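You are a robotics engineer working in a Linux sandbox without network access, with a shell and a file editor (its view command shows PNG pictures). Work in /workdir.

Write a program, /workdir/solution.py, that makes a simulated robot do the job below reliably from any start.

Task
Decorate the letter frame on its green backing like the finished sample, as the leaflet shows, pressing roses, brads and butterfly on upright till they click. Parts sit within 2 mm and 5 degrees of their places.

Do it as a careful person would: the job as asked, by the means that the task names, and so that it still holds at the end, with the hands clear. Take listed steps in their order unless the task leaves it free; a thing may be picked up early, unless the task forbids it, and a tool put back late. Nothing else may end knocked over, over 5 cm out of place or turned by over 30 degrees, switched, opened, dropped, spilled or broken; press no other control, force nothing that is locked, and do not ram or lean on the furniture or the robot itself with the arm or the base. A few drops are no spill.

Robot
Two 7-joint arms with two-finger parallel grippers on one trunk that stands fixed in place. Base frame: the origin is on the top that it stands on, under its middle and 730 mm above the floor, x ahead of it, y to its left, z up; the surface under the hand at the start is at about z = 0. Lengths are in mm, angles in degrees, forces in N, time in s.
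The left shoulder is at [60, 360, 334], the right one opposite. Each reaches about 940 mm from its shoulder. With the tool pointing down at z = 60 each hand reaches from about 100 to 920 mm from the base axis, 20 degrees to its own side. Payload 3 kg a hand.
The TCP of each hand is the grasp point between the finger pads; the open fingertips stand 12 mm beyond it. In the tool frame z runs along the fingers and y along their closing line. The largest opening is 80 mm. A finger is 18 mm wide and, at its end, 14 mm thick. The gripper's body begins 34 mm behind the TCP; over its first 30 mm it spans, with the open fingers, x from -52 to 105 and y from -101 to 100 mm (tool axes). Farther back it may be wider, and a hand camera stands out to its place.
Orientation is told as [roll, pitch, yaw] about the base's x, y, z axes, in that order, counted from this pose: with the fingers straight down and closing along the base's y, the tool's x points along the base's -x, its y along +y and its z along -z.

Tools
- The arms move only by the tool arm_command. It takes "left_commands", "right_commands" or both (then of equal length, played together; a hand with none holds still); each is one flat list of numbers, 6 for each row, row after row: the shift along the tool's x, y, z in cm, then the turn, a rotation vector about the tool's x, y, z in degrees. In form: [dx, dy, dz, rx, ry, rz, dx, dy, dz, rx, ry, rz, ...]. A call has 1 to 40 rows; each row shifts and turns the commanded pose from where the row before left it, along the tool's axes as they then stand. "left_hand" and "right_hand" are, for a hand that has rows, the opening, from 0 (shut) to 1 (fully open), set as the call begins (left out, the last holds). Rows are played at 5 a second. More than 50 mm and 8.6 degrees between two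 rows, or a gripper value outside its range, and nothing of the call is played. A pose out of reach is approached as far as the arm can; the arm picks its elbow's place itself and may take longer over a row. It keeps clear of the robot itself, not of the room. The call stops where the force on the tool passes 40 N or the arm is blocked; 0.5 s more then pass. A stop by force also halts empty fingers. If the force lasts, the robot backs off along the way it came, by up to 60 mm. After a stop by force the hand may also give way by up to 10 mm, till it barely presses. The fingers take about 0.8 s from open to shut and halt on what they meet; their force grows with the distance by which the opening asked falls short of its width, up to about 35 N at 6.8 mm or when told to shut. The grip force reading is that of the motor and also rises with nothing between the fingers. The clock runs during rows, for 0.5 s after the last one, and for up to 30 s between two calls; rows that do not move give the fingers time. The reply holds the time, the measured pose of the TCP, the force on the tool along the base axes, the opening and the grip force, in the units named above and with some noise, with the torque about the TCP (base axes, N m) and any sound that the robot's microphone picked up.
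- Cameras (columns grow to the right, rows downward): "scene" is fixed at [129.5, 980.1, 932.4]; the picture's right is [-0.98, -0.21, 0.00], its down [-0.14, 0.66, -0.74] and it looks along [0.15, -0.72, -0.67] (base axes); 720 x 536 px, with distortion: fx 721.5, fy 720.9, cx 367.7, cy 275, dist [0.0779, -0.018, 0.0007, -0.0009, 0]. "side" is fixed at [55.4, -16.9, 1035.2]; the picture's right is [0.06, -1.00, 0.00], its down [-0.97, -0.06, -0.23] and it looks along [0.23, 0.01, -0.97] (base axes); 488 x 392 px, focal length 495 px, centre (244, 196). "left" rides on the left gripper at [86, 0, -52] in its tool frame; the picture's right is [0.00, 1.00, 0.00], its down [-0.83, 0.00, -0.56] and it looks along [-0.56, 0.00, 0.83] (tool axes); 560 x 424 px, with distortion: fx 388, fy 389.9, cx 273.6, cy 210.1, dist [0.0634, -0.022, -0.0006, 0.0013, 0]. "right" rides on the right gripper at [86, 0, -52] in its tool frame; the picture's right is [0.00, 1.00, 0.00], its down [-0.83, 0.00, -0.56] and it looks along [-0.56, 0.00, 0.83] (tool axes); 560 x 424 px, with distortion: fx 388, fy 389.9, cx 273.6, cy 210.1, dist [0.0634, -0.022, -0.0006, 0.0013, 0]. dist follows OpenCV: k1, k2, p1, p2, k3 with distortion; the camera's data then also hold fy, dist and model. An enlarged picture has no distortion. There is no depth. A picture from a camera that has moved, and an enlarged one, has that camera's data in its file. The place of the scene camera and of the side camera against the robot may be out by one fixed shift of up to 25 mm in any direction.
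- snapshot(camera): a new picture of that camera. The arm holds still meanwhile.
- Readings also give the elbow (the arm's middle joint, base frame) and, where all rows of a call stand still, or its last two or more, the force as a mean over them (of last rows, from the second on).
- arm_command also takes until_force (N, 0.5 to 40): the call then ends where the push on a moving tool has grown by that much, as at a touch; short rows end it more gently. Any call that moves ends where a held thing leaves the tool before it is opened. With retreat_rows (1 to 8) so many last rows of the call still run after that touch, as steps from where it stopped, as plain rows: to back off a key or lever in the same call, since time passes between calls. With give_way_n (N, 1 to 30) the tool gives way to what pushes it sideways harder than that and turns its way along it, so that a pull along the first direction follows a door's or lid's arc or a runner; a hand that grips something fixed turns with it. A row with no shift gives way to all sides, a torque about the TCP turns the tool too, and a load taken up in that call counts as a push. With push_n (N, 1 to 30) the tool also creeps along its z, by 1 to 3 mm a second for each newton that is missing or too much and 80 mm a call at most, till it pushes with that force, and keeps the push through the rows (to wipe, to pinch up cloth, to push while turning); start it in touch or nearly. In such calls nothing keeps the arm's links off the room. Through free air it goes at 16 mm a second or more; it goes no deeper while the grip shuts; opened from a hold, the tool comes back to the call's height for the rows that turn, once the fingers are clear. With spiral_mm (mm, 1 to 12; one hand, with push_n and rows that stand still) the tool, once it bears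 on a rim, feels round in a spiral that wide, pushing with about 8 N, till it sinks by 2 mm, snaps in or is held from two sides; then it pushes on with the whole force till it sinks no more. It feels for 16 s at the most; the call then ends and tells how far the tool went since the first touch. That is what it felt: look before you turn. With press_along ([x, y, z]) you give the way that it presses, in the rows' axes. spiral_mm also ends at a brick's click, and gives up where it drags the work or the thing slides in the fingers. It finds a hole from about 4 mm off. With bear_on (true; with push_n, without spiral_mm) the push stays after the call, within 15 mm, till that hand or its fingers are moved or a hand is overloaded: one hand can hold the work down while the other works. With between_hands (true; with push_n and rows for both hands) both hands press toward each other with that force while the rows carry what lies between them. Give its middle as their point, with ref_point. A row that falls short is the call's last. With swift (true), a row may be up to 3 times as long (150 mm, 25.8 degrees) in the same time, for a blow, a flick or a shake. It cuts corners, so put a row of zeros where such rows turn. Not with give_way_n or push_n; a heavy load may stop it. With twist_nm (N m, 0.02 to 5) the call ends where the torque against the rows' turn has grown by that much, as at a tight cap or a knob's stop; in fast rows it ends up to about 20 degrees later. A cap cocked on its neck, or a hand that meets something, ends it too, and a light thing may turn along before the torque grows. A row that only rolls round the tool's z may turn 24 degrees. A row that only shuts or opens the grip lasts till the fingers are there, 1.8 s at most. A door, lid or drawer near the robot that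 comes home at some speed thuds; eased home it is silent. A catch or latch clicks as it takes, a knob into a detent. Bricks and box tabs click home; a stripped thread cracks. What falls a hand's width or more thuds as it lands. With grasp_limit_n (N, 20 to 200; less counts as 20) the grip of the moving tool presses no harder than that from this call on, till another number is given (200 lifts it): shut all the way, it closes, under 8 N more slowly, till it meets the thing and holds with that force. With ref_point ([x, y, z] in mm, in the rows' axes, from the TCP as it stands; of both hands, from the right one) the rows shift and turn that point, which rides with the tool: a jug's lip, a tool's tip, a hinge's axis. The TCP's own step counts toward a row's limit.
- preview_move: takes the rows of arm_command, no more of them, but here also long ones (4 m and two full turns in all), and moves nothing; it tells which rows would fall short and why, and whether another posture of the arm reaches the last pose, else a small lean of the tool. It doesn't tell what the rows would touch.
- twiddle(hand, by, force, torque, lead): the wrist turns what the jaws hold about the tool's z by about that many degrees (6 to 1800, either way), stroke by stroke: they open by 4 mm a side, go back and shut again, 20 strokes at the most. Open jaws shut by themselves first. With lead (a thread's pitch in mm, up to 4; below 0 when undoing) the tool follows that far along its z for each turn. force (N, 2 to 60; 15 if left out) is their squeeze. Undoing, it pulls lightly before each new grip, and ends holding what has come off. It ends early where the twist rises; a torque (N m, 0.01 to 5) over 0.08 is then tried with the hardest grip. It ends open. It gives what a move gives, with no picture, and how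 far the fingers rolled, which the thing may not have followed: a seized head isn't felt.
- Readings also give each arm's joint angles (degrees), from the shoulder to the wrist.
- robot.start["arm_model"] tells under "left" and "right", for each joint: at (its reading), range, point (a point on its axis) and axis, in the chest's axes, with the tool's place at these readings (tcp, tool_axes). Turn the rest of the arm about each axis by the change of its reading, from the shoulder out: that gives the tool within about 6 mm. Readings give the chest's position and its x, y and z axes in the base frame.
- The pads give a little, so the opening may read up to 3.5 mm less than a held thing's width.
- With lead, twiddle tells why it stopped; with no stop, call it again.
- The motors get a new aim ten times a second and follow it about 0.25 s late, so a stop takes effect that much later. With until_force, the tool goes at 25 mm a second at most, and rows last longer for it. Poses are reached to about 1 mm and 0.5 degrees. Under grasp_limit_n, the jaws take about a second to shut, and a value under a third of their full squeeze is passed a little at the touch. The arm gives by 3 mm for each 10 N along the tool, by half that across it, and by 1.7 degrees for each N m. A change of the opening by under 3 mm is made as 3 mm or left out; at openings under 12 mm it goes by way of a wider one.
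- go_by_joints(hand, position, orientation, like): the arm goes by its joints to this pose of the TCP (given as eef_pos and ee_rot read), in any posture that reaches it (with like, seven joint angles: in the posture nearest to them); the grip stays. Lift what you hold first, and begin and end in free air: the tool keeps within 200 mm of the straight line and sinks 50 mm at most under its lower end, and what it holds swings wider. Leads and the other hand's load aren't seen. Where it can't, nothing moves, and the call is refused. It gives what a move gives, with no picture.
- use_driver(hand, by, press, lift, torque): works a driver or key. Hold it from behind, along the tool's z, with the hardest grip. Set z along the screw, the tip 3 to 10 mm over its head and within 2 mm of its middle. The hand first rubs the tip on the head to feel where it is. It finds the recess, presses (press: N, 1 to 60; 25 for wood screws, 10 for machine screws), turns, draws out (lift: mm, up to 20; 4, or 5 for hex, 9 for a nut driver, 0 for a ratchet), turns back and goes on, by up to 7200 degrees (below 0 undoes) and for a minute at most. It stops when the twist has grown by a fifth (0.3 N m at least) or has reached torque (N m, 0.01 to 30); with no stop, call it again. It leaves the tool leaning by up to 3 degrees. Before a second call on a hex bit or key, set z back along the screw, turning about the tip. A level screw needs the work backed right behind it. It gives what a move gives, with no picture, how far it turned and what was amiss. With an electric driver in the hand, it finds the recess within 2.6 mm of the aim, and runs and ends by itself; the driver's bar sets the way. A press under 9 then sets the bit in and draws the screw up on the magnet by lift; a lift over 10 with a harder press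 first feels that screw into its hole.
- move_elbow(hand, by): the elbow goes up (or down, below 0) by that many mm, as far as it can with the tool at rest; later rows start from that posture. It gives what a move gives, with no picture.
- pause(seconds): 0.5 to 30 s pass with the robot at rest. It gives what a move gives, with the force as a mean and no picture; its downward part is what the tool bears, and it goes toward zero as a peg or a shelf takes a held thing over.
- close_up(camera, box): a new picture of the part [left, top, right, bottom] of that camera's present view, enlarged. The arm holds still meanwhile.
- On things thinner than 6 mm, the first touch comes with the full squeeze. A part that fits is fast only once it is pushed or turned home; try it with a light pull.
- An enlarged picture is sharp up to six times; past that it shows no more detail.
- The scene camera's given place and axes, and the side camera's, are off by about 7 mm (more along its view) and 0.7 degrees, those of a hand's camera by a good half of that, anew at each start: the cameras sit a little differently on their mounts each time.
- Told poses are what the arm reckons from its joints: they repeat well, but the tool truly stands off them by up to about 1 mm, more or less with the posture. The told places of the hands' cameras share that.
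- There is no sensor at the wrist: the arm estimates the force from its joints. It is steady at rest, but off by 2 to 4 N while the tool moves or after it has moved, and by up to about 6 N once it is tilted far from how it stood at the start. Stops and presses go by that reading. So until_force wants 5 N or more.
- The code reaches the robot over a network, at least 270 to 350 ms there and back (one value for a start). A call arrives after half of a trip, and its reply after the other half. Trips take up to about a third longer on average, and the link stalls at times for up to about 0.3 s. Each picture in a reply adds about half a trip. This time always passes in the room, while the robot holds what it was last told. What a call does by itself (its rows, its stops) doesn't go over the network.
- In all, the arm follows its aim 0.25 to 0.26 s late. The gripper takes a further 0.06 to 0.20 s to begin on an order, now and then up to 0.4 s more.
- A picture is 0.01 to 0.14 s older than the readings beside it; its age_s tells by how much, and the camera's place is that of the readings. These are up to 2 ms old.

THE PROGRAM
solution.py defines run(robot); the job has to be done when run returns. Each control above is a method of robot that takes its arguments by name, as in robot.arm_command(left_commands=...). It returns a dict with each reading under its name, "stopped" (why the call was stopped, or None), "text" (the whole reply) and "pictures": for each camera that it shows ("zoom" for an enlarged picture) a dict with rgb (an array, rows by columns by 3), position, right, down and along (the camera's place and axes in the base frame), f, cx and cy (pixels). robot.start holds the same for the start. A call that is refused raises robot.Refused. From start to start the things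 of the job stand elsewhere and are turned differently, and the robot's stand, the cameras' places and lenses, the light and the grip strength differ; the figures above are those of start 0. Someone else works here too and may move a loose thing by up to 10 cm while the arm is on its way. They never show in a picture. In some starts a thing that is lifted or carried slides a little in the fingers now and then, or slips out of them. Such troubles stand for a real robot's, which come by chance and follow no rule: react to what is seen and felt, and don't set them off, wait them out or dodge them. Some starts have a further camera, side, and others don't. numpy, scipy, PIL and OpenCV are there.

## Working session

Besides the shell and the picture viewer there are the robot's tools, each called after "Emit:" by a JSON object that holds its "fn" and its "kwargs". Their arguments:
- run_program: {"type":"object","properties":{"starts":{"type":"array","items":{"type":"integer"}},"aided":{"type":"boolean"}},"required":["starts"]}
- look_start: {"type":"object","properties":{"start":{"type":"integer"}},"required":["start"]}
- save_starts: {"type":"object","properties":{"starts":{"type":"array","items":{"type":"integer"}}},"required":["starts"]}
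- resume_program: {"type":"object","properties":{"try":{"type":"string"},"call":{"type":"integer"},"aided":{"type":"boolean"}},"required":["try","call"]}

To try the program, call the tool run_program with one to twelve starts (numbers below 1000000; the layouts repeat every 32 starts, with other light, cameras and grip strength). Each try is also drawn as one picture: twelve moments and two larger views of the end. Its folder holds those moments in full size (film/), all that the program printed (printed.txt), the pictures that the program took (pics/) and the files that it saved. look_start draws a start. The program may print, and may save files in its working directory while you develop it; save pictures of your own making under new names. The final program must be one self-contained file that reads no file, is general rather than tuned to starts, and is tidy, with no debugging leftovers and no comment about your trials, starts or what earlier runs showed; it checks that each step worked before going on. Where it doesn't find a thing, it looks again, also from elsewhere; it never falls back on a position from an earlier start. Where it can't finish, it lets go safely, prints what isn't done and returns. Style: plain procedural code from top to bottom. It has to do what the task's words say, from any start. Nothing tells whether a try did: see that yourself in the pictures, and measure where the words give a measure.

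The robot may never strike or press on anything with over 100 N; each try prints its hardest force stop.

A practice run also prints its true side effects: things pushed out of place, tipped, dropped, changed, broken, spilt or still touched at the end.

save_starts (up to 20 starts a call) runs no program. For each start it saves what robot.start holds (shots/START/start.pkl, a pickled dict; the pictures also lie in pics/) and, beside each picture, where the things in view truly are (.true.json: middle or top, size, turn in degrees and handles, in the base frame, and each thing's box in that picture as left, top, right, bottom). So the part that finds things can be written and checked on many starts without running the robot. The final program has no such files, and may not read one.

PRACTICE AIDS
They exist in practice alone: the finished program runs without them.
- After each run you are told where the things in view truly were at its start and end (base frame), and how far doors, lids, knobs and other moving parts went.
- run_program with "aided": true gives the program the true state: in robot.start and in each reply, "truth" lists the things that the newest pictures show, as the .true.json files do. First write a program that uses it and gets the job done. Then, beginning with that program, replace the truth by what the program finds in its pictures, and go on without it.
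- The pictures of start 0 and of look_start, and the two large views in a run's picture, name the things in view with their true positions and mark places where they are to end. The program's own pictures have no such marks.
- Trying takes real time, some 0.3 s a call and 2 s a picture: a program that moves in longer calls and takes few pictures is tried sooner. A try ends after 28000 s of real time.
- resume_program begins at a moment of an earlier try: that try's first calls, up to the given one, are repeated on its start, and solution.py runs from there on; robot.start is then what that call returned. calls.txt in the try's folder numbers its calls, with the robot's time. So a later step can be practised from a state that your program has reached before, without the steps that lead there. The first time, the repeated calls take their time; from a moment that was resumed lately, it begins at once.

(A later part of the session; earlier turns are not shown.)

```bash
cd /workdir && cat src/00_head* src/10_arm* src/20_motion*
```

```text
"""Decorates the letter frame: finds the parts with the hand cameras and sets them on their pegs in the leaflet's order."""
import re
from itertools import product
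from types import SimpleNamespace

import cv2
import numpy as np
from numpy.linalg import norm
from scipy.interpolate import CubicSpline
from scipy.optimize import least_squares
from scipy.spatial.transform import Rotation


# ---------------------------------------------------------------- geometry

UP = np.array([0.0, 0.0, 1.0])
DOWN = np.diag([-1.0, 1.0, -1.0])


def turn(axis, degrees):
    """Rotation matrices about x, y or z (axis 0, 1, 2) for one angle or many."""
    a = np.radians(degrees)
    i, j = (axis + 1) % 3, (axis + 2) % 3
    R = np.zeros(np.shape(a) + (3, 3))
    R[..., axis, axis] = 1
    R[..., i, i] = R[..., j, j] = np.cos(a)
    R[..., j, i] = np.sin(a)
    R[..., i, j] = -np.sin(a)
    return R


def twist(vector):
    """Rotation matrix of a rotation vector in degrees."""
    return Rotation.from_rotvec(vector, degrees=True).as_matrix()


def twist_of(R):
    return Rotation.from_matrix(R).as_rotvec(degrees=True)


def tool_axes(yaw, lean=0.0, roll=0.0):
    """Tool pointing down; a positive lean tips it about its closing line, raising the camera."""
    return turn(2, yaw) @ turn(1, lean) @ turn(0, roll) @ DOWN


def wrap(degrees, period=360.0):
    return (degrees + period / 2) % period - period / 2


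def unit(v):
    return v / np.maximum(norm(v, axis=-1, keepdims=True), 1e-9)


def heading(v):
    return np.degrees(np.arctan2(v[1], v[0]))


def within(points, width, height, u=0.0, v=0.0):
    return (abs(points[..., 0] - u) < width / 2) & (abs(points[..., 1] - v) < height / 2)


def tilt_of(R):
    return np.degrees(np.arctan2(norm(R[:2, 2]), R[2, 2]))


# ---------------------------------------------------------------- the arms' model

HANDS = ("left", "right")
OTHER = {"left": "right", "right": "left"}
MIRROR = {"left": -1.0, "right": 1.0}
SHOULDER = {"left": np.array([60.0, 360.0, 334.0]), "right": np.array([60.0, -360.0, 334.0])}
LINKS = [(0, 0, 0), (0, 0, -90), (0, 316, 90), (82.5, 0, 90), (-82.5, 384, -90), (0, 0, 90), (88, 0, 90)]
JOINT_LOW = np.array([-164.0, -99, -164, 6, -125, -12, -209])
JOINT_HIGH = np.array([164.0, 99, 164, 169, 125, 179, 119])
REST = np.array([0.0, -42, 0, 115, 0, 107, 0])
LEVERS = np.array([300.0, 300, 300, 1, 1, 1])

# Balls that cover an arm: link, centre in that link's axes, radius. Link 7 is the tool.
ARM_BALLS = np.array(
    [(1, 0, 0, z, 62) for z in (-65, 0, 65)]
    + [(2, 0, 0, z, 60) for z in (-230, -170, -110)] + [(2, 35, 35, -55, 58)]
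    + [(3, 0, 0, z, 60) for z in (-52, 0, 52)] + [(3, -45, 45, 30, 58)]
    + [(4, 0, 0, -285, 60), (4, 0, 15, -225, 58), (4, 0, 60, -165, 40), (4, 0, 80, -115, 32),
       (4, 0, 80, -65, 38), (4, 0, 65, 0, 54), (4, 0, 0, 0, 54)]
    + [(6, 0, 0, z, 47) for z in (-35, 5, 45, 70)] + [(6, 38, 38, 80, 26), (6, 50, 50, 80, 22)], float)
TOOL_BALLS = np.array(
    [(7, 0, y, z, 25) for y in (-80, -48, -16, 16, 48, 80) for z in (-58, -98)]
    + [(7, -36, 0, -58, 21), (7, 55, 0, -74, 12), (7, 87, 0, -54, 20)], float)
NO_LOAD = np.zeros((0, 5))
FINGERTIP = 12.0


def link_frames(hand, joints):
    """Origins and axes of the seven links and the tool for each row of joint readings."""
    s = MIRROR[hand]
    q = np.atleast_2d(joints) * [s, 1, s, -1, s, -1, s] + [0, 0, 0, 0, 0, 180, 45 * s]
    p, R = np.tile(SHOULDER[hand], (len(q), 1)), np.tile(np.eye(3), (len(q), 1, 1))
    origins, axes = [], []
    for i, (a, d, alpha) in enumerate(LINKS):
        p = p + R[:, :, 0] * a
        R = R @ turn(0, alpha) @ turn(2, q[:, i])
        p = p + R[:, :, 2] * d
        origins.append(p)
        axes.append(R)
    origins.append(p + R[:, :, 2] * 207)
    axes.append(R @ turn(2, 180 - 45 * s))
    return np.stack(origins, 1), np.stack(axes, 1)


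def postures(hand, p, R, step=6.0):
    """All joint readings that put the tool at this pose, the last joint taken in steps."""
    s = MIRROR[hand]
    q7 = np.arange(-162, 163, step)
    R6 = R @ turn(2, 45 * s - 180 - q7) @ turn(0, -90)
    v = SHOULDER[hand] - (p - 207 * R[:, 2] - 88 * R6[:, :, 0])
    upper, fore = np.hypot(316, 82.5), np.hypot(384, 82.5)
    bend = (upper ** 2 + fore ** 2 - (v * v).sum(1)) / (2 * upper * fore)
    q4 = np.arccos(np.clip(bend, -1, 1)) - np.arctan(82.5 / 316) - np.arctan(82.5 / 384) - np.pi
    across = np.sign(82.5 - 82.5 * np.cos(q4) - 316 * np.sin(q4))
    v6 = np.einsum("nij,ni->nj", R6, v)
    along = (82.5 * np.sin(q4) - 316 * np.cos(q4) - 384) / np.hypot(v6[:, 0], v6[:, 1])
    ok = (abs(bend) < 1) & (abs(along) < 1)
    q4, q7, R6, v, v6, across, along = (a[ok] for a in (np.degrees(q4), q7, R6, v, v6, across, along))
    found = []
    for wrist in (1, -1):
        q6 = np.degrees(np.arctan2(v6[:, 0], v6[:, 1]) + wrist * np.arccos(along))
        R5 = R6 @ turn(2, -q6) @ turn(0, -90)
        v5 = np.einsum("nij,ni->jn", R5, v)
        q5 = -np.degrees(np.arctan2(v5[1] * across, v5[0] * across))
        R3 = R5 @ turn(2, -q5) @ turn(0, 90) @ turn(2, -q4) @ turn(0, -90)
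        for e in (1, -1):
            q1 = np.degrees(np.arctan2(e * R3[:, 1, 2], e * R3[:, 0, 2]))
            q2 = e * np.degrees(np.arccos(np.clip(R3[:, 2, 2], -1, 1)))
            q3 = np.degrees(np.arctan2(e * R3[:, 2, 1], -e * R3[:, 2, 0]))
            found.append(np.c_[s * q1, q2, s * q3, -q4, s * q5, wrap(180 - q6), s * q7 - 45])
    J = np.concatenate(found)
    return J[((J > JOINT_LOW + 1) & (J < JOINT_HIGH - 1)).all(1)]


def ball_centres(hand, joints, balls):
    origins, axes = link_frames(hand, joints)
    link = balls[:, 0].astype(int)
    return origins[:, link] + np.einsum("nkij,kj->nki", axes[:, link], balls[:, 1:4])


def box_distance(c, low, high):
    return norm(np.maximum(np.maximum(np.subtract(low, c), c - high), 0), axis=-1)


def room_distance(job, c):
    """Distance of points from the walls, the cupboard, the leaflet and sample, the pole and the fixed cameras."""
    x, y, z = c[..., 0], c[..., 1], c[..., 2]
    middle = job.backing.p[1]
    display = np.maximum.reduce([(520 + 0.5 * z - x) / 1.118, z - 272, y - middle - 370])
    rise = np.maximum(z - 120, 0)
    pole = np.hypot(x + 0.09 * rise, y) - 22 - 0.2 * rise
    foot = np.minimum(box_distance(c, (-125, -30, 85), (72, 30, 122)), np.maximum(np.hypot(x, y) - 47, z - 90))
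    chair = np.maximum(x + 170, z - 260)
    cameras = [norm(c - place, axis=-1) - 60 for place in job.fixed_cameras]
    cupboard = np.hypot(np.maximum(495 - x, 0), np.maximum(825 - z, 0))
    bracket = np.maximum(0.63 * (750 - x) + 0.776 * (715 - z), 560 - x)
    return np.minimum.reduce([745 - x, y - middle + 625, display, pole, foot, chair, cupboard, bracket] + cameras)


def column_distance(hand, c):
    """Distance of points from the space round an arm's foot and column that the controller keeps free."""
    r = np.hypot(c[..., 0] - 60, c[..., 1] - 0.99 * SHOULDER[hand][1])
    drums = [np.stack([r - radius, c[..., 2] - top]) for radius, top in ((102, 95), (91, 146), (70, 300))]
    return np.min([np.minimum(d.max(0), 0) + norm(np.maximum(d, 0), axis=0) for d in drums], 0)


def clearance(job, hand, joints, floor=0.0, other=REST, opening=80.0):
    """Free space round an arm and its load in each posture: to the room, the other arm, itself and a level floor."""
    balls = np.r_[ARM_BALLS, TOOL_BALLS, [(7, 0, side * (opening / 2 + 6), 0, 13) for side in (-1, 0, 1)], job.load[hand]]
    link, radius = balls[:, 0], balls[:, 4]
    c = ball_centres(hand, joints, balls)
    fixed = np.minimum.reduce([room_distance(job, c), column_distance(OTHER[hand], c), c[..., 2] - floor])
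    fixed[:, link >= 4] = np.minimum(fixed[:, link >= 4], column_distance(hand, c[:, link >= 4]))
    gaps = [(fixed - radius).min(1)]
    far = np.r_[ARM_BALLS, TOOL_BALLS]
    wrist, inner = (link >= 6) | (link == 4) & (balls[:, 3] > -100), link <= 2
    for a, ra, b, rb in [(c[:, wrist], radius[wrist], c[:, inner], radius[inner]),
                         (c, radius + 30, ball_centres(OTHER[hand], other, far), far[:, 4])]:
        squared = (a * a).sum(2)[:, :, None] + (b * b).sum(2)[:, None] - 2 * a @ b.transpose(0, 2, 1)
        gaps.append((np.sqrt(np.maximum(squared, 0)) - ra[:, None] - rb).min((1, 2)))
    return np.minimum.reduce(gaps)


def jacobians(hand, joints):
    """How the tool shifts and turns for each radian of each joint's reading."""
    s = MIRROR[hand]
    origins, axes = link_frames(hand, joints)
    spins = axes[:, :7, :, 2] * np.array([s, 1, s, -1, s, -1, s])[:, None]
    return np.concatenate([np.cross(spins, origins[:, 7:] - origins[:, :7]), spins], 2).transpose(0, 2, 1)


def strain(hand, joints):
    """How awkward each posture is: near a joint's end, near a singularity, or with the elbow swung out."""
    weakest = np.linalg.svd(jacobians(hand, joints) / LEVERS[:, None], compute_uv=False)[:, -1]
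    room = np.minimum(joints - JOINT_LOW, JOINT_HIGH - joints) / [15, 12, 15, 9, 15, 12, 20]
    return (np.maximum(1 - room, 0) ** 2 @ [10, 10, 10, 4, 10, 10, 10] + 6 * np.maximum(1 - weakest / 0.2, 0) ** 2
            + (joints[:, 2] / 110) ** 2 + (joints[:, 4] / 160) ** 2 + (joints[:, 0] / 130) ** 2)
# ---------------------------------------------------------------- moving

CRUISE_FLOOR = 44.0
TOUCH = 8.0
STILL = [0.0] * 6
MOST_ROWS = 40


class Setback(Exception):
    """A step did not come off; the caller looks again and tries anew."""


def pose(job, hand):
    """The tool's measured place and axes."""
    turned = Rotation.from_euler("xyz", job.now[hand + "_ee_rot"], degrees=True).as_matrix()
    return job.now[hand + "_eef_pos"] + job.bias[hand], turned @ DOWN


def joints_now(job, hand):
    return np.array(job.now[hand + "_joint angles"], float)


def opening_now(job, hand):
    return job.now[hand + "_opening"]


def forget(job, part):
    job.loose = [other for other in job.loose if other is not part]


def lose(job, part, where):
    """Notes that a part is no longer where it was, and where to look for it first."""
    forget(job, part)
    job.lost_at = np.r_[where[:2], 0]


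def loss_reported(job):
    return "left the tool" in str(job.now["stopped"])


def load_is_gone(job):
    """Whether the held part has left the fingers. A soft one is held too lightly to feel, so the camera decides."""
    part, opening = job.held, opening_now(job, job.hand)
    if KINDS[part.kind].soft:
        if loss_reported(job):
            sense_hold(job, firm_hold(part), part.share)
        return loss_reported(job) and part.share < 0.3
    return loss_reported(job) or opening < 4 or opening < part.grip - 0.5 and job.now[job.hand + "_finger_force"] < 1


def command(job, hand, control, arguments):
    """Runs a control of the robot, listens for a part clicking on or popping off, and notices if the held part has gone."""
    try:
        job.now = control(**arguments)
    except job.robot.Refused as refusal:
        raise Setback(f"the arm refused a move: {refusal}") from None
    stopped, part = job.now["stopped"], job.held
    for sound in re.findall("snap|click|pop", " ".join(re.findall("heard.*", job.now["text"]))):
        job.clicked = sound != "pop"
    if stopped or "out of reach" in job.now["text"] or norm(pose(job, hand)[0] - job.aim[hand][0]) > 20:
        job.aim[hand] = pose(job, hand)
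    if part and hand == job.hand and load_is_gone(job):
        job.held, job.load[hand] = None, NO_LOAD
        lose(job, part, pose(job, hand)[0])
        raise Setback(f"the {part.kind} has slipped out of the fingers")
    return stopped


def play(job, hand, rows, opening=None, **options):
    """One arm_command for one hand; gives the reason if it was stopped."""
    options[hand + "_commands"] = [float(v) for row in rows for v in row]
    if opening is not None:
        options[hand + "_hand"] = float(np.clip(opening / 80, 0, 1))
    return command(job, hand, job.robot.arm_command, options)


def postures_along(job, hand, legs):
    """The postures in which the controller will follow straight legs; it turns the joints as little as it can."""
    way, (p0, R0) = [joints_now(job, hand)], pose(job, hand)
    for p, R, _ in legs:
        change = np.r_[p - p0, np.radians(twist_of(R @ R0.T))] / LEVERS
        count = int(norm(change) / 0.03) + 1
        for _ in range(count):
            step = np.linalg.lstsq(jacobians(hand, way[-1])[0] / LEVERS[:, None], change / count, rcond=0.005)[0]
            way.append(way[-1] + np.degrees(step))
        p0, R0 = p, R
    return np.array(way)


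def arm_stays_clear(job, hand, legs):
    """Whether the arm's links keep off the room and the table while the tool follows straight legs."""
    c = ball_centres(hand, postures_along(job, hand, legs), ARM_BALLS)
    gaps = (np.minimum(room_distance(job, c), c[..., 2] + 10) - ARM_BALLS[:, 4]).min(1)
    return gaps.min() > min(5, gaps[0] - 2)


def slide(job, hand, legs, rest=0, **options):
    """Moves the tool along straight legs, each given by the place and axes at its end and a speed."""
    if not arm_stays_clear(job, hand, legs):
        raise Setback("the arm would brush against the room")
    rows = []
    for p, R, speed in legs:
        p0, R0 = job.aim[hand]
        spin = twist_of(R0.T @ R)
        count = int(np.ceil(max(norm(p - p0) / (0.2 * speed), norm(spin) / 8, 1)))
        rows += [np.r_[(R0 @ twist(spin * i / count)).T @ (p - p0) / count / 10, spin / count] for i in range(count)]
        job.aim[hand] = (p, R)
    rows += [STILL] * rest
    while len(rows) > MOST_ROWS:
        aim, first, rows = job.aim[hand], rows[:MOST_ROWS], rows[MOST_ROWS:]
        if play(job, hand, first, **options):
            return job.now["stopped"]
        job.aim[hand] = aim
    return play(job, hand, rows, **options)


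def move(job, hand, p, R, **options):
    """A straight move through free air that has to arrive."""
    if slide(job, hand, [(p, R, 150)], 1, **options) and loss_reported(job):
        slide(job, hand, [(p, R, 150)], 1, **options)
    if job.now["stopped"] or norm(pose(job, hand)[0] - p) > 4:
        raise Setback("the arm did not get to its place")


def descend(job, hand, legs, near, **options):
    """Goes down along legs till the tool touches something; tells whether it did.

    The force reading jumps at times, so a stop that is not near the end counts only if it comes twice at one place.
    """
    last = np.inf
    for _ in range(5):
        if not slide(job, hand, legs, until_force=TOUCH, **options):
            return False
        z = pose(job, hand)[0][2]
        if last - z < 1 or z - legs[-1][0][2] < near:
            break
        last, legs = z, [leg for leg in legs if leg[0][2] < z]
    return True


def between(a, b, step=4.0):
    return np.linspace(a, b, int(abs(b - a).max() / step) + 2)


def way_is_free(job, hand, a, b, needed):
    return clearance(job, hand, between(a, b), CRUISE_FLOOR - needed, joints_now(job, OTHER[hand])).min() >= needed


def find_way(job, hand, start, goal):
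    """Postures to pass through from start to goal, all clear of the room and the robot."""
    other = joints_now(job, OTHER[hand])
    most = clearance(job, hand, np.array([start, goal]), 0, other).min()
    for needed in (min(20, most - 2), min(8, most - 5)):
        if way_is_free(job, hand, start, goal, needed):
            return [goal]
        share = job.random.uniform(0, 1, (600, 1))
        vias = start + share * (goal - start) + job.random.normal(0, 1, (600, 7)) * job.random.uniform(3, 35, (600, 1))
        vias += job.random.uniform(0, 1, (600, 1)) ** 2 * (REST - vias) * [1, 1, 1, 1, 0, 1, 0]
        vias = np.clip(vias, JOINT_LOW + 8, JOINT_HIGH - 8)
        vias = vias[clearance(job, hand, vias, CRUISE_FLOOR, other) > 25]
        vias = vias[np.argsort(norm(vias - start, axis=1) + norm(vias - goal, axis=1))][:120]
        outward, inward = [], []
        for via in vias:
            leaves, arrives = way_is_free(job, hand, start, via, needed), way_is_free(job, hand, via, goal, needed)
            if leaves and arrives:
                return [via, goal]
            if leaves or arrives:
                (outward if leaves else inward).append(via)
        for a in outward[:6]:
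            for b in inward[:6]:
                if way_is_free(job, hand, a, b, needed):
                    return [a, b, goal]
    raise Setback("there is no free way for the arm")


def reach_by_joints(job, hand, p, R, posture):
    """Sends the arm by its joints to a pose; tells whether the controller took the order."""
    angles, before = Rotation.from_matrix(R @ DOWN).as_euler("xyz", degrees=True), job.now
    try:
        command(job, hand, job.robot.go_by_joints, {
            "hand": hand, "position": (p - job.bias[hand]).tolist(), "orientation": angles.tolist(), "like": posture.tolist()})
    except Setback:
        if job.now is not before:
            raise
        return False
    job.aim[hand] = pose(job, hand) if job.now["stopped"] else (p, R)
    return True


def swing(job, hand, goal, target=None):
    """Takes the arm to a posture, in legs short enough to keep to the checked way.

    Where the controller will not go by the joints, the tool follows the same way by rows.
    """
    stops = [joints_now(job, hand)]
    for corner in find_way(job, hand, stops[0], goal):
        stops += list(between(stops[-1], corner, 75.0)[1:])
    for before, stop in zip(stops, stops[1:]):
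        origins, axes = link_frames(hand, between(before, stop, 10.0)[1:])
        legs = [(p, R, 180) for p, R in zip(origins[:, 7], axes[:, 7])]
        if target and stop is stops[-1]:
            legs[-1] = (*target, 180)
        p, R, _ = legs[-1]
        if not reach_by_joints(job, hand, p, R, stop):
            slide(job, hand, legs, 1)
        elif loss_reported(job):
            reach_by_joints(job, hand, p, R, stop)
        if job.now["stopped"] or norm(pose(job, hand)[0] - p) > 8:
            raise Setback("the arm was stopped on its way")


def park(job, hand):
    if abs(joints_now(job, hand) - REST).max() > 5:
        swing(job, hand, REST)


def best_posture(job, hand, p, R, near, floor=0.0, pull=1.0, opening=80.0):
    """The easiest posture for a tool pose, with a liking for those near a given one; and its cost."""
    J = postures(hand, p, R)
    if not len(J):
        return None, np.inf
    free = clearance(job, hand, J, floor, opening=opening)
    cost = strain(hand, J) + 6 * np.maximum(1 - free / 25, 0) ** 2 + 8 * np.maximum(3 - free, 0)
    elbow_room = room_distance(job, link_frames(hand, J)[0][:, 3]) - 60
    cost += pull * (norm(J - near, axis=1) / 150) ** 2 + 20 * np.maximum(1 - elbow_room / 90, 0) ** 2
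    return J[np.argmin(cost)], cost.min()


def go_to(job, hand, p, R, posture):
    """Takes the tool through free air to a pose, after getting the other arm out of the way."""
    park(job, OTHER[hand])
    job.hand = hand
    swing(job, hand, posture, (p, R))
    play(job, hand, [STILL])
```

```bash
cd /workdir && cat src/30_pictures* src/44_kinds* src/45_fitting* src/55_search*
```

```text
# ---------------------------------------------------------------- pictures

CAMERA_PLACE = np.array([86.0, 0.0, -52.0])
CAMERA_AXES = np.array([[0, 1, 0], [-1, 0, 0], [0, 0, 1]]) @ turn(1, 34.26)
FINGER_BLOCKS = [(-0.3, 15.5, -10, 13), (8, 22, -22, -6), (13, 29, -40, -16)]


def view_of(picture, fix, cast, tcp, opening):
    """A picture with its camera's corrected place, the slopes of its colours and what the fingers hide."""
    R = twist(twist_of(np.array([picture[k] for k in ("right", "down", "along")], float).T @ CAMERA_AXES))
    view = SimpleNamespace(rgb=picture["rgb"], f=picture["f"], centre=np.array([picture["cx"], picture["cy"]]),
                           tool=(tcp, R), opening=opening, cast=cast, directions=None)
    view.tones = cv2.GaussianBlur(np.log(view.rgb.astype(np.float32) + 20), (0, 0), 0.9)
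    view.slopes = [cv2.Sobel(view.tones, -1, dx, 1 - dx, scale=1 / 8) for dx in (1, 0)]
    view.grain = 0.008 + 1.5 * np.median(norm(view.slopes[0], axis=2))
    correct(view, fix)
    view.hidden = np.zeros(view.rgb.shape[:2], np.uint8)
    for side in (-1, 1):
        for inner, outer, back, front in FINGER_BLOCKS:
            block = [(x, side * (opening / 2 + y), z) for x in (-10, 10) for y in (inner, outer) for z in (back, front)]
            cv2.fillConvexPoly(view.hidden, cv2.convexHull(project(view, block @ R.T + tcp).astype(np.int32)), 1)
    return view


def correct(view, fix):
    """Applies a camera's mounting error: a shift and a turn, both in its own axes."""
    p, R = view.tool
    view.position = p + R @ (CAMERA_PLACE + fix[:3] @ CAMERA_AXES)
    view.axes = twist(fix[3:]).T @ CAMERA_AXES @ R.T


def project(view, points):
    q = (points - view.position) @ view.axes.T
    return q[..., :2] / np.maximum(q[..., 2:], 1) * view.f + view.centre


def on_level(view, pixels, z):
    """Where the rays through these pixels meet a level plane."""
    rays = (pixels - view.centre) / view.f @ view.axes[:2] + view.axes[2]
    return view.position + rays * (z - view.position[2]) / rays[..., 2:]


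def sample(image, pixels):
    """The image's values at a table of pixel places; zero outside it."""
    return cv2.remap(image, pixels.astype(np.float32), None, cv2.INTER_LINEAR)


def in_picture(view, pixels, margin=2):
    return ((pixels > margin) & (pixels < np.array(view.rgb.shape[1::-1]) - 1 - margin)).all(-1)


def photograph(job, hand, point=None, size=None):
    """A picture by a hand's camera: its whole view, or enlarged to show so many mm round a point."""
    box = np.array([0.0, 0, 560, 420])
    if point is not None:
        p, R = pose(job, hand)
        q = CAMERA_AXES @ (R.T @ (point - p) - CAMERA_PLACE)
        lens, fix = job.lens[hand], job.fix[hand]
        q = twist(fix[3:]).T @ (q - fix[:3])
        half = np.clip(size / 2 * lens["f"] / q[2], 35, 210) * np.array([4 / 3, 1])
        middle = np.clip(q[:2] / q[2] * lens["f"] + [lens["cx"], lens["cy"]], half, [560, 424] - half)
        box = np.clip(np.r_[middle - half, middle + half], 0, [560, 424, 560, 424])
    picture = job.robot.close_up(camera=hand, box=box.tolist())["pictures"]["zoom"]
    return view_of(picture, job.fix[hand], job.cast[hand], pose(job, hand)[0], opening_now(job, hand))


def viewpoint(point, yaw, lean, slant, distance):
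    """The tool's pose from which its camera sees a point from that far, slanted that much from the vertical."""
    R = tool_axes(yaw, lean)
    return point + distance * turn(2, yaw) @ turn(1, -slant) @ UP - R @ CAMERA_PLACE, R


def stand_to_see(job, hands, point, stances, yaws=range(0, 360, 30)):
    """Takes a camera to the handiest of these stances (lean, slant, distance; the first is liked best)."""
    choices = []
    for hand in hands:
        for rank, stance in enumerate(stances):
            for yaw in yaws:
                p, R = viewpoint(point, yaw, *stance)
                if min(room_distance(job, p), column_distance(hand, p)) > 15:
                    J, cost = best_posture(job, hand, p, R, joints_now(job, hand), CRUISE_FLOOR)
                    choices.append((cost + 1.5 * rank, hand, yaw, J, p, R))
            if choices and min(c[0] for c in choices) < 1.5 * rank + 2.5:
                break
    for cost, hand, yaw, J, p, R in sorted(choices, key=lambda c: c[0])[:6]:
        if cost < 20:
            try:
                go_to(job, hand, p, R, J)
                return hand, yaw
            except Setback as trouble:
                print(f"Trying another viewpoint: {trouble}")
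    raise Setback("no viewpoint can be reached")
SHAPES = make_shapes()


def kind_of(name, tint, tips, grips, awkward=(), waist=None, tipped=(), period=360, press=None, force=25, squeeze=80):
    """What there is to know about a kind of part.

    tint: its colour; tips: the lowest level for the fingertips, the one that its seat needs, and the highest;
    grips: the middle, direction and width of each grip that suits its seat; awkward: others, each with its drawback;
    waist: where a round part is held when it lies tipped over; tipped: the tilts at which it then rests;
    press: how it is pressed on, if it is to click; force and squeeze: how hard and how far the fingers may shut on it.
    """
    return SimpleNamespace(shape=SHAPES[name], tint=np.array(tint), tips=tips, grips=[(*grip, 0) for grip in grips] + list(awkward),
                           waist=waist, tipped=tipped, period=period, press=press, force=force, squeeze=squeeze, soft=squeeze < 6)


def brad_kind(name, tint, width, waist, tipped, period=360, press="from above"):
    """A brad's rim has sixteen facets; it keeps its turn only when gripped across two of them."""
    grips = [(0, 0, angle, width) for angle in np.arange(11.25, 180, 22.5)]
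    return kind_of(name, tint, (2.5, 4, 5.8), grips, (), waist, tipped, period, press, 40)


def rose_kind(name, tint, width, waist, tilt, press="held", squeeze=7.5):
    grips = [(0, 0, angle, width) for angle in range(0, 180, 15)]
    return kind_of(name, tint, (5, 6, 9), grips, (), waist, (tilt, 180), 360, press, 25, squeeze)


KINDS = {
    "frame": kind_of("frame", (-0.05, 0.03), (1.6, 1.6, 3), [(-60, 4, 0, 44), (60, 4, 0, 44), (0, 81, 90, 42), (0, -77, 90, 50)]),
    "curled swirl": kind_of("curled swirl", (0.40, -0.28), (3, 3, 6), [(1.9, -16.2, 44, 12.3), (0, 12, 0, 28.5)],
                            [(0.3, 15, 140, 25.8, 4), (0.2, 14.4, 160, 26.9, 4), (7.5, -21.1, 60, 11.8, 8), (0, 9.6, 30, 34.1, 14),
                             (3, 0.2, 90, 55.3, 45)]),
    "long swirl": kind_of("long swirl", (0.42, -0.30), (3, 3, 6), [(8.4, 0.1, 174, 12.6), (6.6, -8.1, 164, 13)],
                          [(2.8, -18.2, 147, 13, 4), (-4.2, -25.8, 127, 12, 8), (8.8, 7.5, 2, 12.8, 6), (-3.7, 22, 30, 27, 25),
                           (-3, -0.2, 90, 67.6, 45), (-2.6, -4.6, 60, 67.1, 45)]),
    "letter": kind_of("letter", (0.44, -0.42), (6, 9.5, 10.3), [(0, 4, 0, 45.6)],
                      [(0, -9, 0, 50.5, 6), (-2.9, -0.8, 15, 49.6, 12), (2.9, -0.8, 165, 49.6, 12)]),
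    "butterfly": kind_of("butterfly", (0.53, -0.56), (4.5, 7, 7.8), [(0, -1.1, 90, 26.5)],
                         [(0, 11, 0, 53.5, 8), (0, -9, 0, 40, 8), (3, 1.5, 31, 53, 6), (-3, 1.5, 149, 53, 6),
                          (16.5, 0.7, 76, 33.6, 8), (-16.5, 0.7, 104, 33.6, 8), (14.9, 1.8, 60, 33.3, 12), (-14.9, 1.8, 120, 33.3, 12)],
                         press="from above"),
    "collar": kind_of("collar", (-0.13, -0.43), (2, 2, 4),
                      [(*turn(2, a)[:2, 0] * 2.5, a + 1.4, 48.9) for a in range(0, 360, 72)], tipped=(28, 50), period=72, squeeze=0.9),
    "pearl": brad_kind("pearl", (0.10, -0.10), 14, 7, (98, 125, 150, 175), 1, "held"),
    "brass brad": brad_kind("brass brad", (0.39, -0.64), 17.6, 5, (33, 90, 180)),
    "steel brad": brad_kind("steel brad", (0.12, -0.08), 17.6, 5, (33, 90, 180)),
    "teal rose": rose_kind("teal rose", (-0.32, -0.21), 23.6, 12, 62),
    "pink rose": rose_kind("pink rose", (0.52, 0.02), 32, 13, 45),
    "cream rose": rose_kind("cream rose", (0.11, -0.32), 35.8, 14, 38, "from above", 2.8)}

# The leaflet's order: each part, what it sits on, its place there, and how far its pegs stand up.
DESIGN = [
    ("frame", "backing", (0, 0, 0), 8),
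    ("curled swirl", "frame", (-65, 70, 8), 5), ("long swirl", "frame", (65, -60, 8), 5), ("letter", "backing", (0, 0, 0), 5),
    ("butterfly", "frame", (0, 81, 8), 5), ("collar", "frame", (60, 40, 8), 13), ("collar", "frame", (-60, -26, 8), 13),
    ("pearl", "frame", (70, 78, 8), 5), ("pearl", "frame", (47, 89, 8), 5),
    ("brass brad", "frame", (-20, -75, 8), 5), ("steel brad", "frame", (4, -75, 8), 5), ("steel brad", "frame", (28, -75, 8), 5),
    ("teal rose", "frame", (-62, 21, 8), 5), ("teal rose", "frame", (63, -5, 8), 5), ("teal rose", "frame", (-55, -78, 8), 5),
    ("pink rose", "frame", (60, 40, 16), 5), ("cream rose", "frame", (-60, -26, 16), 5)]
FRAME_PEGS = [(-74, 78, 13), (-59, 50, 13), (72.5, -45, 13), (63, -84, 13)] + [
    (u, v, z + rise) for kind, base, (u, v, z), rise in DESIGN if base == "frame" and "swirl" not in kind]
ORANGE_TINT = np.array([0.40, -0.635])
# ---------------------------------------------------------------- fitting forms to pictures

FINE_STEPS = (0.8, 0.6, 0.6, 0.4, 0.4, 0.3, 0.3)


def paint(canvas, shape, pixels, value=1):
    """Fills a part's picture, given where its points fall."""
    fine = np.int32(np.clip(pixels, -4000, 4000) * 16)
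    for span, convex in shape.pieces:
        cv2.fillPoly(canvas, [cv2.convexHull(fine[span]) if convex else fine[span]], value, shift=4)
    return canvas


def expected_edges(view, shape, p, R, detail=260):
    """The edges that a part shows in a picture: pixels, normals and depths. A large board shows only its top's lines."""
    facing = unit(view.position - p) @ R[:, 2]
    lines = carried(shape.top if facing > 0.3 else shape.under if facing < -0.15 else shape.top[:0], p, R)
    if shape.radius > 100:
        marks, across, scale = traced(view, carried(shape.top, p, R))
        return marks, across, view.f / scale
    points = shape.cloud @ R.T + p
    pixels = project(view, points)
    zoom = (detail - 6) / np.ptp(pixels, axis=0).max()
    corner = pixels.min(0) - 3 / zoom
    canvas = paint(np.zeros((detail, detail), np.uint8), shape, (pixels - corner) * zoom)
    contour = max(cv2.findContours(canvas, cv2.RETR_EXTERNAL, cv2.CHAIN_APPROX_NONE)[0], key=len)[:, 0] / zoom + corner
    near = contour[(np.arange(0, len(contour), 2 + detail // 60)[:, None] + np.arange(-3, 4)) % len(contour)]
    rim, normals = near[:, 2:5].mean(1), unit(near[:, 4:].sum(1) - near[:, :3].sum(1))[:, ::-1] * [-1, 1]
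    nearest = ((pixels * pixels).sum(1) - 2 * rim @ pixels.T).argmin(1)
    marks, across, _ = traced(view, lines)
    depths = (np.r_[points[nearest], lines[:, :3]] - view.position) @ view.axes[2]
    return np.r_[rim, marks], np.r_[normals, across], np.maximum(depths, 1)


def edge_worth(view, steepness):
    return steepness ** 2 / (steepness ** 2 + view.grain ** 2)


def nearby_edges(view, pixels, normals, scale, spread):
    """The offset in mm from each expected point to the edges near it, and how well one of them suits (0 to 1)."""
    offsets = np.linspace(-2.6, 2.6, 15 + 2 * int(6 * spread)) * spread
    profile = edge_profiles(view, pixels, normals, scale, offsets)
    before, here, after = profile[:, :-2], profile[:, 1:-1], profile[:, 2:]
    crest = (here > before) & (here >= after)
    places = offsets[1:-1] + crest * (offsets[1] - offsets[0]) * (after - before) / (4 * here - 2 * before - 2 * after + 1e-9)
    weights = crest * edge_worth(view, here) * np.exp(-0.5 * (places / spread) ** 2)
    pull = weights * np.sqrt(here) + 1e-12
    return (pull * places).sum(1) / pull.sum(1), weights.max(1)


def refine(views, shape, p, R, firmness, spreads=(1.5, 1.5, 1, 1, 0.6, 0.6, 0.4, 0.4, 0.3, 0.3), axes=np.eye(3)):
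    """Moves a part's pose until its edges lie on those of the pictures; gives the pose and the share of edges found.

    Firmness tells how strongly its middle and its turn keep to where they began, along and about each of the axes.
    """
    middle = first_middle = p + R @ shape.middle
    weighing = np.kron(np.eye(2), axes) * firmness
    first_axes, hold = R, weighing @ weighing.T
    for spread in spreads:
        stiffness, push, found = hold.copy(), hold @ np.r_[first_middle - middle, twist_of(first_axes @ R.T)], []
        for view in views:
            pixels, normals, depths = expected_edges(view, shape, middle - R @ shape.middle, R)
            scale = view.f / depths
            offsets, worth = nearby_edges(view, pixels, normals, scale, max(spread, 1.2 / scale.mean()))
            seen = in_picture(view, pixels) & ~behind_fingers(view, pixels)
            rays = np.c_[(pixels - view.centre) / view.f, np.ones(len(pixels))]
            across = np.c_[normals, -(normals * rays[:, :2]).sum(1)] @ view.axes
            arms = view.position + depths[:, None] * rays @ view.axes - middle
            slopes = np.c_[across, np.radians(np.cross(arms, across))]
            weighted = slopes.T * seen * worth / (worth + 0.25)
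            stiffness, push = stiffness + weighted @ slopes, push + weighted @ offsets
            found.append(worth[seen].sum() / max(seen.sum(), min(0.3 * len(seen), 60)))
        step = np.linalg.solve(stiffness + np.diag([0.3, 0.3, 0.3, 0.003, 0.003, 0.003]), push)
        middle, R = middle + step[:3], twist(step[3:]) @ R
    return middle - R @ shape.middle, R, np.mean(found)
# ---------------------------------------------------------------- looking round

SMALL_KINDS = [kind for kind in KINDS if kind != "frame"]
OVERVIEW = [(34, 0, 430), (20, 14, 400), (45, -11, 400)]
NEARER = [(34, 0, 300), (45, -11, 300), (15, 19, 300)]
PIXELS = np.stack(np.meshgrid(np.arange(560), np.arange(420)), -1)


def backing_axes(job, points):
    return (points - job.backing.p) @ job.backing.R


def level_at(job, points, margin=0.0):
    """The height of the table, the mat, the backing in its jig or the frame under each point."""
    q, m = backing_axes(job, points), 2 * margin
    level = np.where(within(q, 196 + m, 236 + m), 14.0, 6.0 * within(q, 720 + m, 320 + m, 0, -20))
    if job.seats[0].part:
        level[within(q, 164 + m, 204 + m) & ~within(q, 76 - m, 112 - m, 0, 4)] = 22.0
    return level


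def grounded(job, point):
    return np.r_[point[:2], level_at(job, point[None])]


def seated_parts(job):
    return [seat.part for seat in job.seats if seat.part]


def find_backing(job):
    """Finds the backing roughly, from above."""
    views = []
    for hand, y, yaw in (("left", -30, 0), ("right", -150, 30), ("left", 150, -30)):
        try:
            stand_to_see(job, [hand], np.array([320.0, y, 0]), OVERVIEW, [yaw, yaw - 30, yaw + 30])
            views.append(photograph(job, hand))
            job.backing.p, job.backing.R = spot_backing(views)
            return
        except Setback as trouble:
            print(f"Looking for the backing again: {trouble}")
    raise Setback("the backing was not found")


def calibrate_hand(job, hand):
    """Looks at the backing from five sides to learn the camera's mounting and colour cast, and the arm's offset."""
    views = []
    for yaws, stance in (([-90, -75, -105], (30, 0, 300)), ([-60, -75, -90, -45], (0, 40, 200)), ([0, 15, -15], (0, 34, 200)),
                         ([60, 75, 90, 45], (0, 40, 200)), ([90, 75, 60], (30, 0, 220))):
        try:
            stand_to_see(job, [hand], job.backing.p, [stance], np.add(yaws, 35 * MIRROR[hand]))
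            views.append(photograph(job, hand))
        except Setback as trouble:
            print(f"One view of the backing is left out: {trouble}")
    fits = [calibrate(views, job.backing.p, job.backing.R @ turn(2, flip)) for flip in (0, 180) if len(views) > 2]
    fix, (p, R), agreement = max(fits, key=lambda fit: fit[2], default=(None, (None, None), 0))
    if agreement < 0.5:
        raise Setback(f"the {hand} camera could not be calibrated")
    orange = shape_of([], at_heights(rectangle(76, 112, 0, 4), 0))
    for view in views:
        correct(view, fix)
    job.cast[hand] += np.median([tint_under(view, outline_of(view, orange, p, R)) for view in views], 0) - ORANGE_TINT
    job.fix[hand], job.backing.R = fix, R
    if not job.calibrated:
        job.backing.p = np.r_[p[:2], 14.0]
    job.bias[hand] += job.backing.p - p
    job.aim[hand] = (job.aim[hand][0] + job.backing.p - p, job.aim[hand][1])
    job.calibrated.append(hand)


def open_table(job, view):
    """A mask of where a picture shows the table, short of the display and the robot's feet."""
    places = on_level(view, PIXELS, 8)
    free = (view.hidden == 0) & (room_distance(job, places) > 2) & (places[..., 0] > -40) & in_picture(view, PIXELS, 10)
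    for z in (8, 70):
        for hand in HANDS:
            free &= column_distance(hand, on_level(view, PIXELS, z)) > -8 - z / 3
    return free


def busy_spots(view):
    """For each pixel, how much the picture round it changes in every direction, as it does at a small part."""
    tones = cv2.GaussianBlur(np.log(cv2.medianBlur(view.rgb, 5).astype(np.float32) + 20), (0, 0), 1.4)
    gx, gy = (cv2.Sobel(tones, -1, dx, 1 - dx, scale=1 / 8) for dx in (1, 0))
    size = (gx * gx + gy * gy).sum(2) + 0.025 ** 2
    xx, xy, yy = (cv2.GaussianBlur((a * b).sum(2) / size, (0, 0), 5) for a, b in ((gx, gx), (gx, gy), (gy, gy)))
    return (xx + yy) / 2 - np.hypot((xx - yy) / 2, xy)


def middle_of(part):
    return part.p + part.R @ SHAPES[part.kind].middle


def covers(part, point):
    q = (point - part.p) @ part.R
    if part.kind == "frame":
        return within(q, 170, 210) and not within(q, 66, 102, 0, 4)
    return norm((point - middle_of(part))[:2]) < 0.6 * SHAPES[part.kind].radius + 3


def footprint(part, centre):
    """A plan of a part in cells of a millimetre, round a point."""
    shape = SHAPES[part.kind]
    return paint(np.zeros((300, 300), np.uint8), shape, (shape.cloud @ part.R.T + part.p - centre)[:, :2] + 150)


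def exclude_each_other(a, b):
    """Whether two guesses claim the same spot. Two clear ones of different kinds may lie side by side."""
    if a.kind == b.kind == "frame":
        return True
    if not covers(a, middle_of(b)) and not covers(b, middle_of(a)):
        return False
    first, second = footprint(a, a.p), footprint(b, a.p)
    return a.kind == b.kind or min(a.share, b.share) < 0.55 or (first & second).sum() > 0.2 * min(first.sum(), second.sum())


def note_part(job, part):
    """Adds a part to the loose ones, unless a likelier one is known in the same place."""
    if any(norm(middle_of(other) - middle_of(part)) < 7 for other in seated_parts(job)[1:]):
        return
    rivals = [other for other in job.loose if exclude_each_other(part, other)]
    if all(other.merit < part.merit for other in rivals):
        for rival in rivals:
            forget(job, rival)
        job.loose.append(part)


def on_work(job, points):
    return within(backing_axes(job, points), 212, 252)


def in_the_open(job, point):
    """Whether a part can lie here, short of the display and the robot's feet."""
    return room_distance(job, point) > 6 and min(column_distance(hand, point) for hand in HANDS) > (-12 if point[0] > 100 else 15)


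def loose_of(job, kind):
    return [part for part in job.loose if part.kind == kind]


def shortage(job, kind):
    """How many more parts of a kind are needed than are known."""
    return sum(seat.kind == kind and not seat.part for seat in job.seats) - len(loose_of(job, kind))


def survey(job, hand, wanted):
    """Finds the loose parts in a hand camera's present view, enlarging every spot that is not yet explained.

    If one kind is wanted, the work is searched too, and the search ends with the first part of that kind.
    """
    view = photograph(job, hand)
    known = len(loose_of(job, wanted))
    frame = None if job.seats[0].part else spot_frame(view)
    if frame and within(backing_axes(job, frame.p), 1000, 560):
        note_part(job, frame)
    places = on_level(view, PIXELS, 12)
    spots = busy_spots(view) * open_table(job, view)
    spots *= spots > 0.24
    if wanted:
        spots *= (without(view, seated_parts(job)[1:], 3).hidden == 0) / (1 + norm(places - job.lost_at, axis=2) / 150)
    else:
        spots *= ~on_work(job, places)
    for _ in range(30):
        spots[without(view, job.loose, 9).hidden > 0] = 0
        if spots.max() == 0 or len(loose_of(job, wanted)) > known:
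            return
        peak = np.array(np.unravel_index(spots.argmax(), spots.shape)[::-1])
        point = grounded(job, on_level(view, peak, 12))
        point = grounded(job, on_level(view, peak, point[2] + 6))
        kinds = [wanted] if wanted in SMALL_KINDS and on_work(job, point) else SMALL_KINDS
        part = identify(without(photograph(job, hand, point, 130), job.loose), kinds, point, 12)
        if part and in_the_open(job, middle_of(part)) and (part.share > 0.52 or not on_work(job, point)):
            note_part(job, part)
        cv2.circle(spots, peak.tolist(), 3 if part and not covers(part, point) else 12, 0, -1)


def look_over(job, hands, point, stances, yaws, wanted=None):
    try:
        survey(job, stand_to_see(job, hands, point, stances, yaws)[0], wanted)
    except Setback as trouble:
        print(f"One look over the table is left out: {trouble}")


def sweep(job, hand):
    """Looks over a hand's half of the table."""
    for side in (345, 115):
        point = np.array([300.0, job.backing.p[1] - MIRROR[hand] * side, 0])
        look_over(job, [hand], point, OVERVIEW, MIRROR[hand] * np.array([90, 75, 105, -90]))


def loose_part(job, kind):
    """The loose part of a kind to take next.

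    While too few are known it looks where one was just lost, then at the parts that may have been mistaken, and then all over.
    """
    def look(point, stances):
        look_over(job, job.calibrated, point, stances, job.random.integers(0, 360, 8), kind)

    if job.lost_at is not None:
        for stances in (OVERVIEW, NEARER):
            if shortage(job, kind) > 0:
                look(job.lost_at, stances)
    doubtful = sorted((part for part in job.loose if shortage(job, part.kind) < 0), key=merit_of)
    for part in doubtful[:6]:
        if shortage(job, kind) > 0:
            lose(job, part, part.p)
            look(job.lost_at, NEARER)
    places = [np.array([x, job.backing.p[1] + y, 0]) for x in (170, 420) for y in (-450, -220, 0, 220, 450)]
    for place in sorted(places, key=lambda place: place[0] if job.lost_at is None else norm(place - job.lost_at)):
        if shortage(job, kind) > 0:
            job.lost_at = place
            look(place, NEARER)
    job.lost_at = None
    return max(loose_of(job, kind), key=lambda part: (on_work(job, part.p), part.merit), default=None)


def carry_work(job, base, p, R):
    """Gives the backing or the frame a new pose, and takes the rest of the work along."""
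    origin, turned = base.p, turn(2, heading(R[:, 0]) - heading(base.R[:, 0]))
    for part in [job.backing] + seated_parts(job):
        part.p, part.R = p + turned @ (part.p - origin), turned @ part.R


def fit_board(job, board, views, reach):
    """The pose of the backing or the frame in these pictures, past whatever sits on it; and the share of its edges seen."""
    views = [without(view, [part for part in seated_parts(job) if part is not board]) for view in views]
    p, R = np.r_[board.p[:2], 14.0], turn(2, heading(board.R[:, 0]))
    return refine(views, SHAPES[board.kind], p, R, [0.3, 0.3, 10, 50, 50, 0.3], (reach, reach, 1.5, 1, 1, 0.6, 0.4, 0.4))


def locate_work(job, views, reach):
    """Measures the work anew, as the arm now stands; tells whether it shows where it should."""
    base = job.seats[0].part or job.backing
    p, R, share = fit_board(job, base, views, reach)
    if share > 0.35:
        carry_work(job, base, p, R)
    return share > 0.35


def find_work(job):
    """Finds the work anew from above, in case it has been shifted."""
    hand = stand_to_see(job, job.calibrated, job.backing.p, OVERVIEW)[0]
    view = photograph(job, hand)
    frame = spot_frame(without(view, job.loose)) if job.seats[0].part else None
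    if frame:
        carry_work(job, job.seats[0].part, np.r_[frame.p[:2], 14.0], turn(2, heading(frame.R[:, 0])))
    locate_work(job, [view], 4)
```

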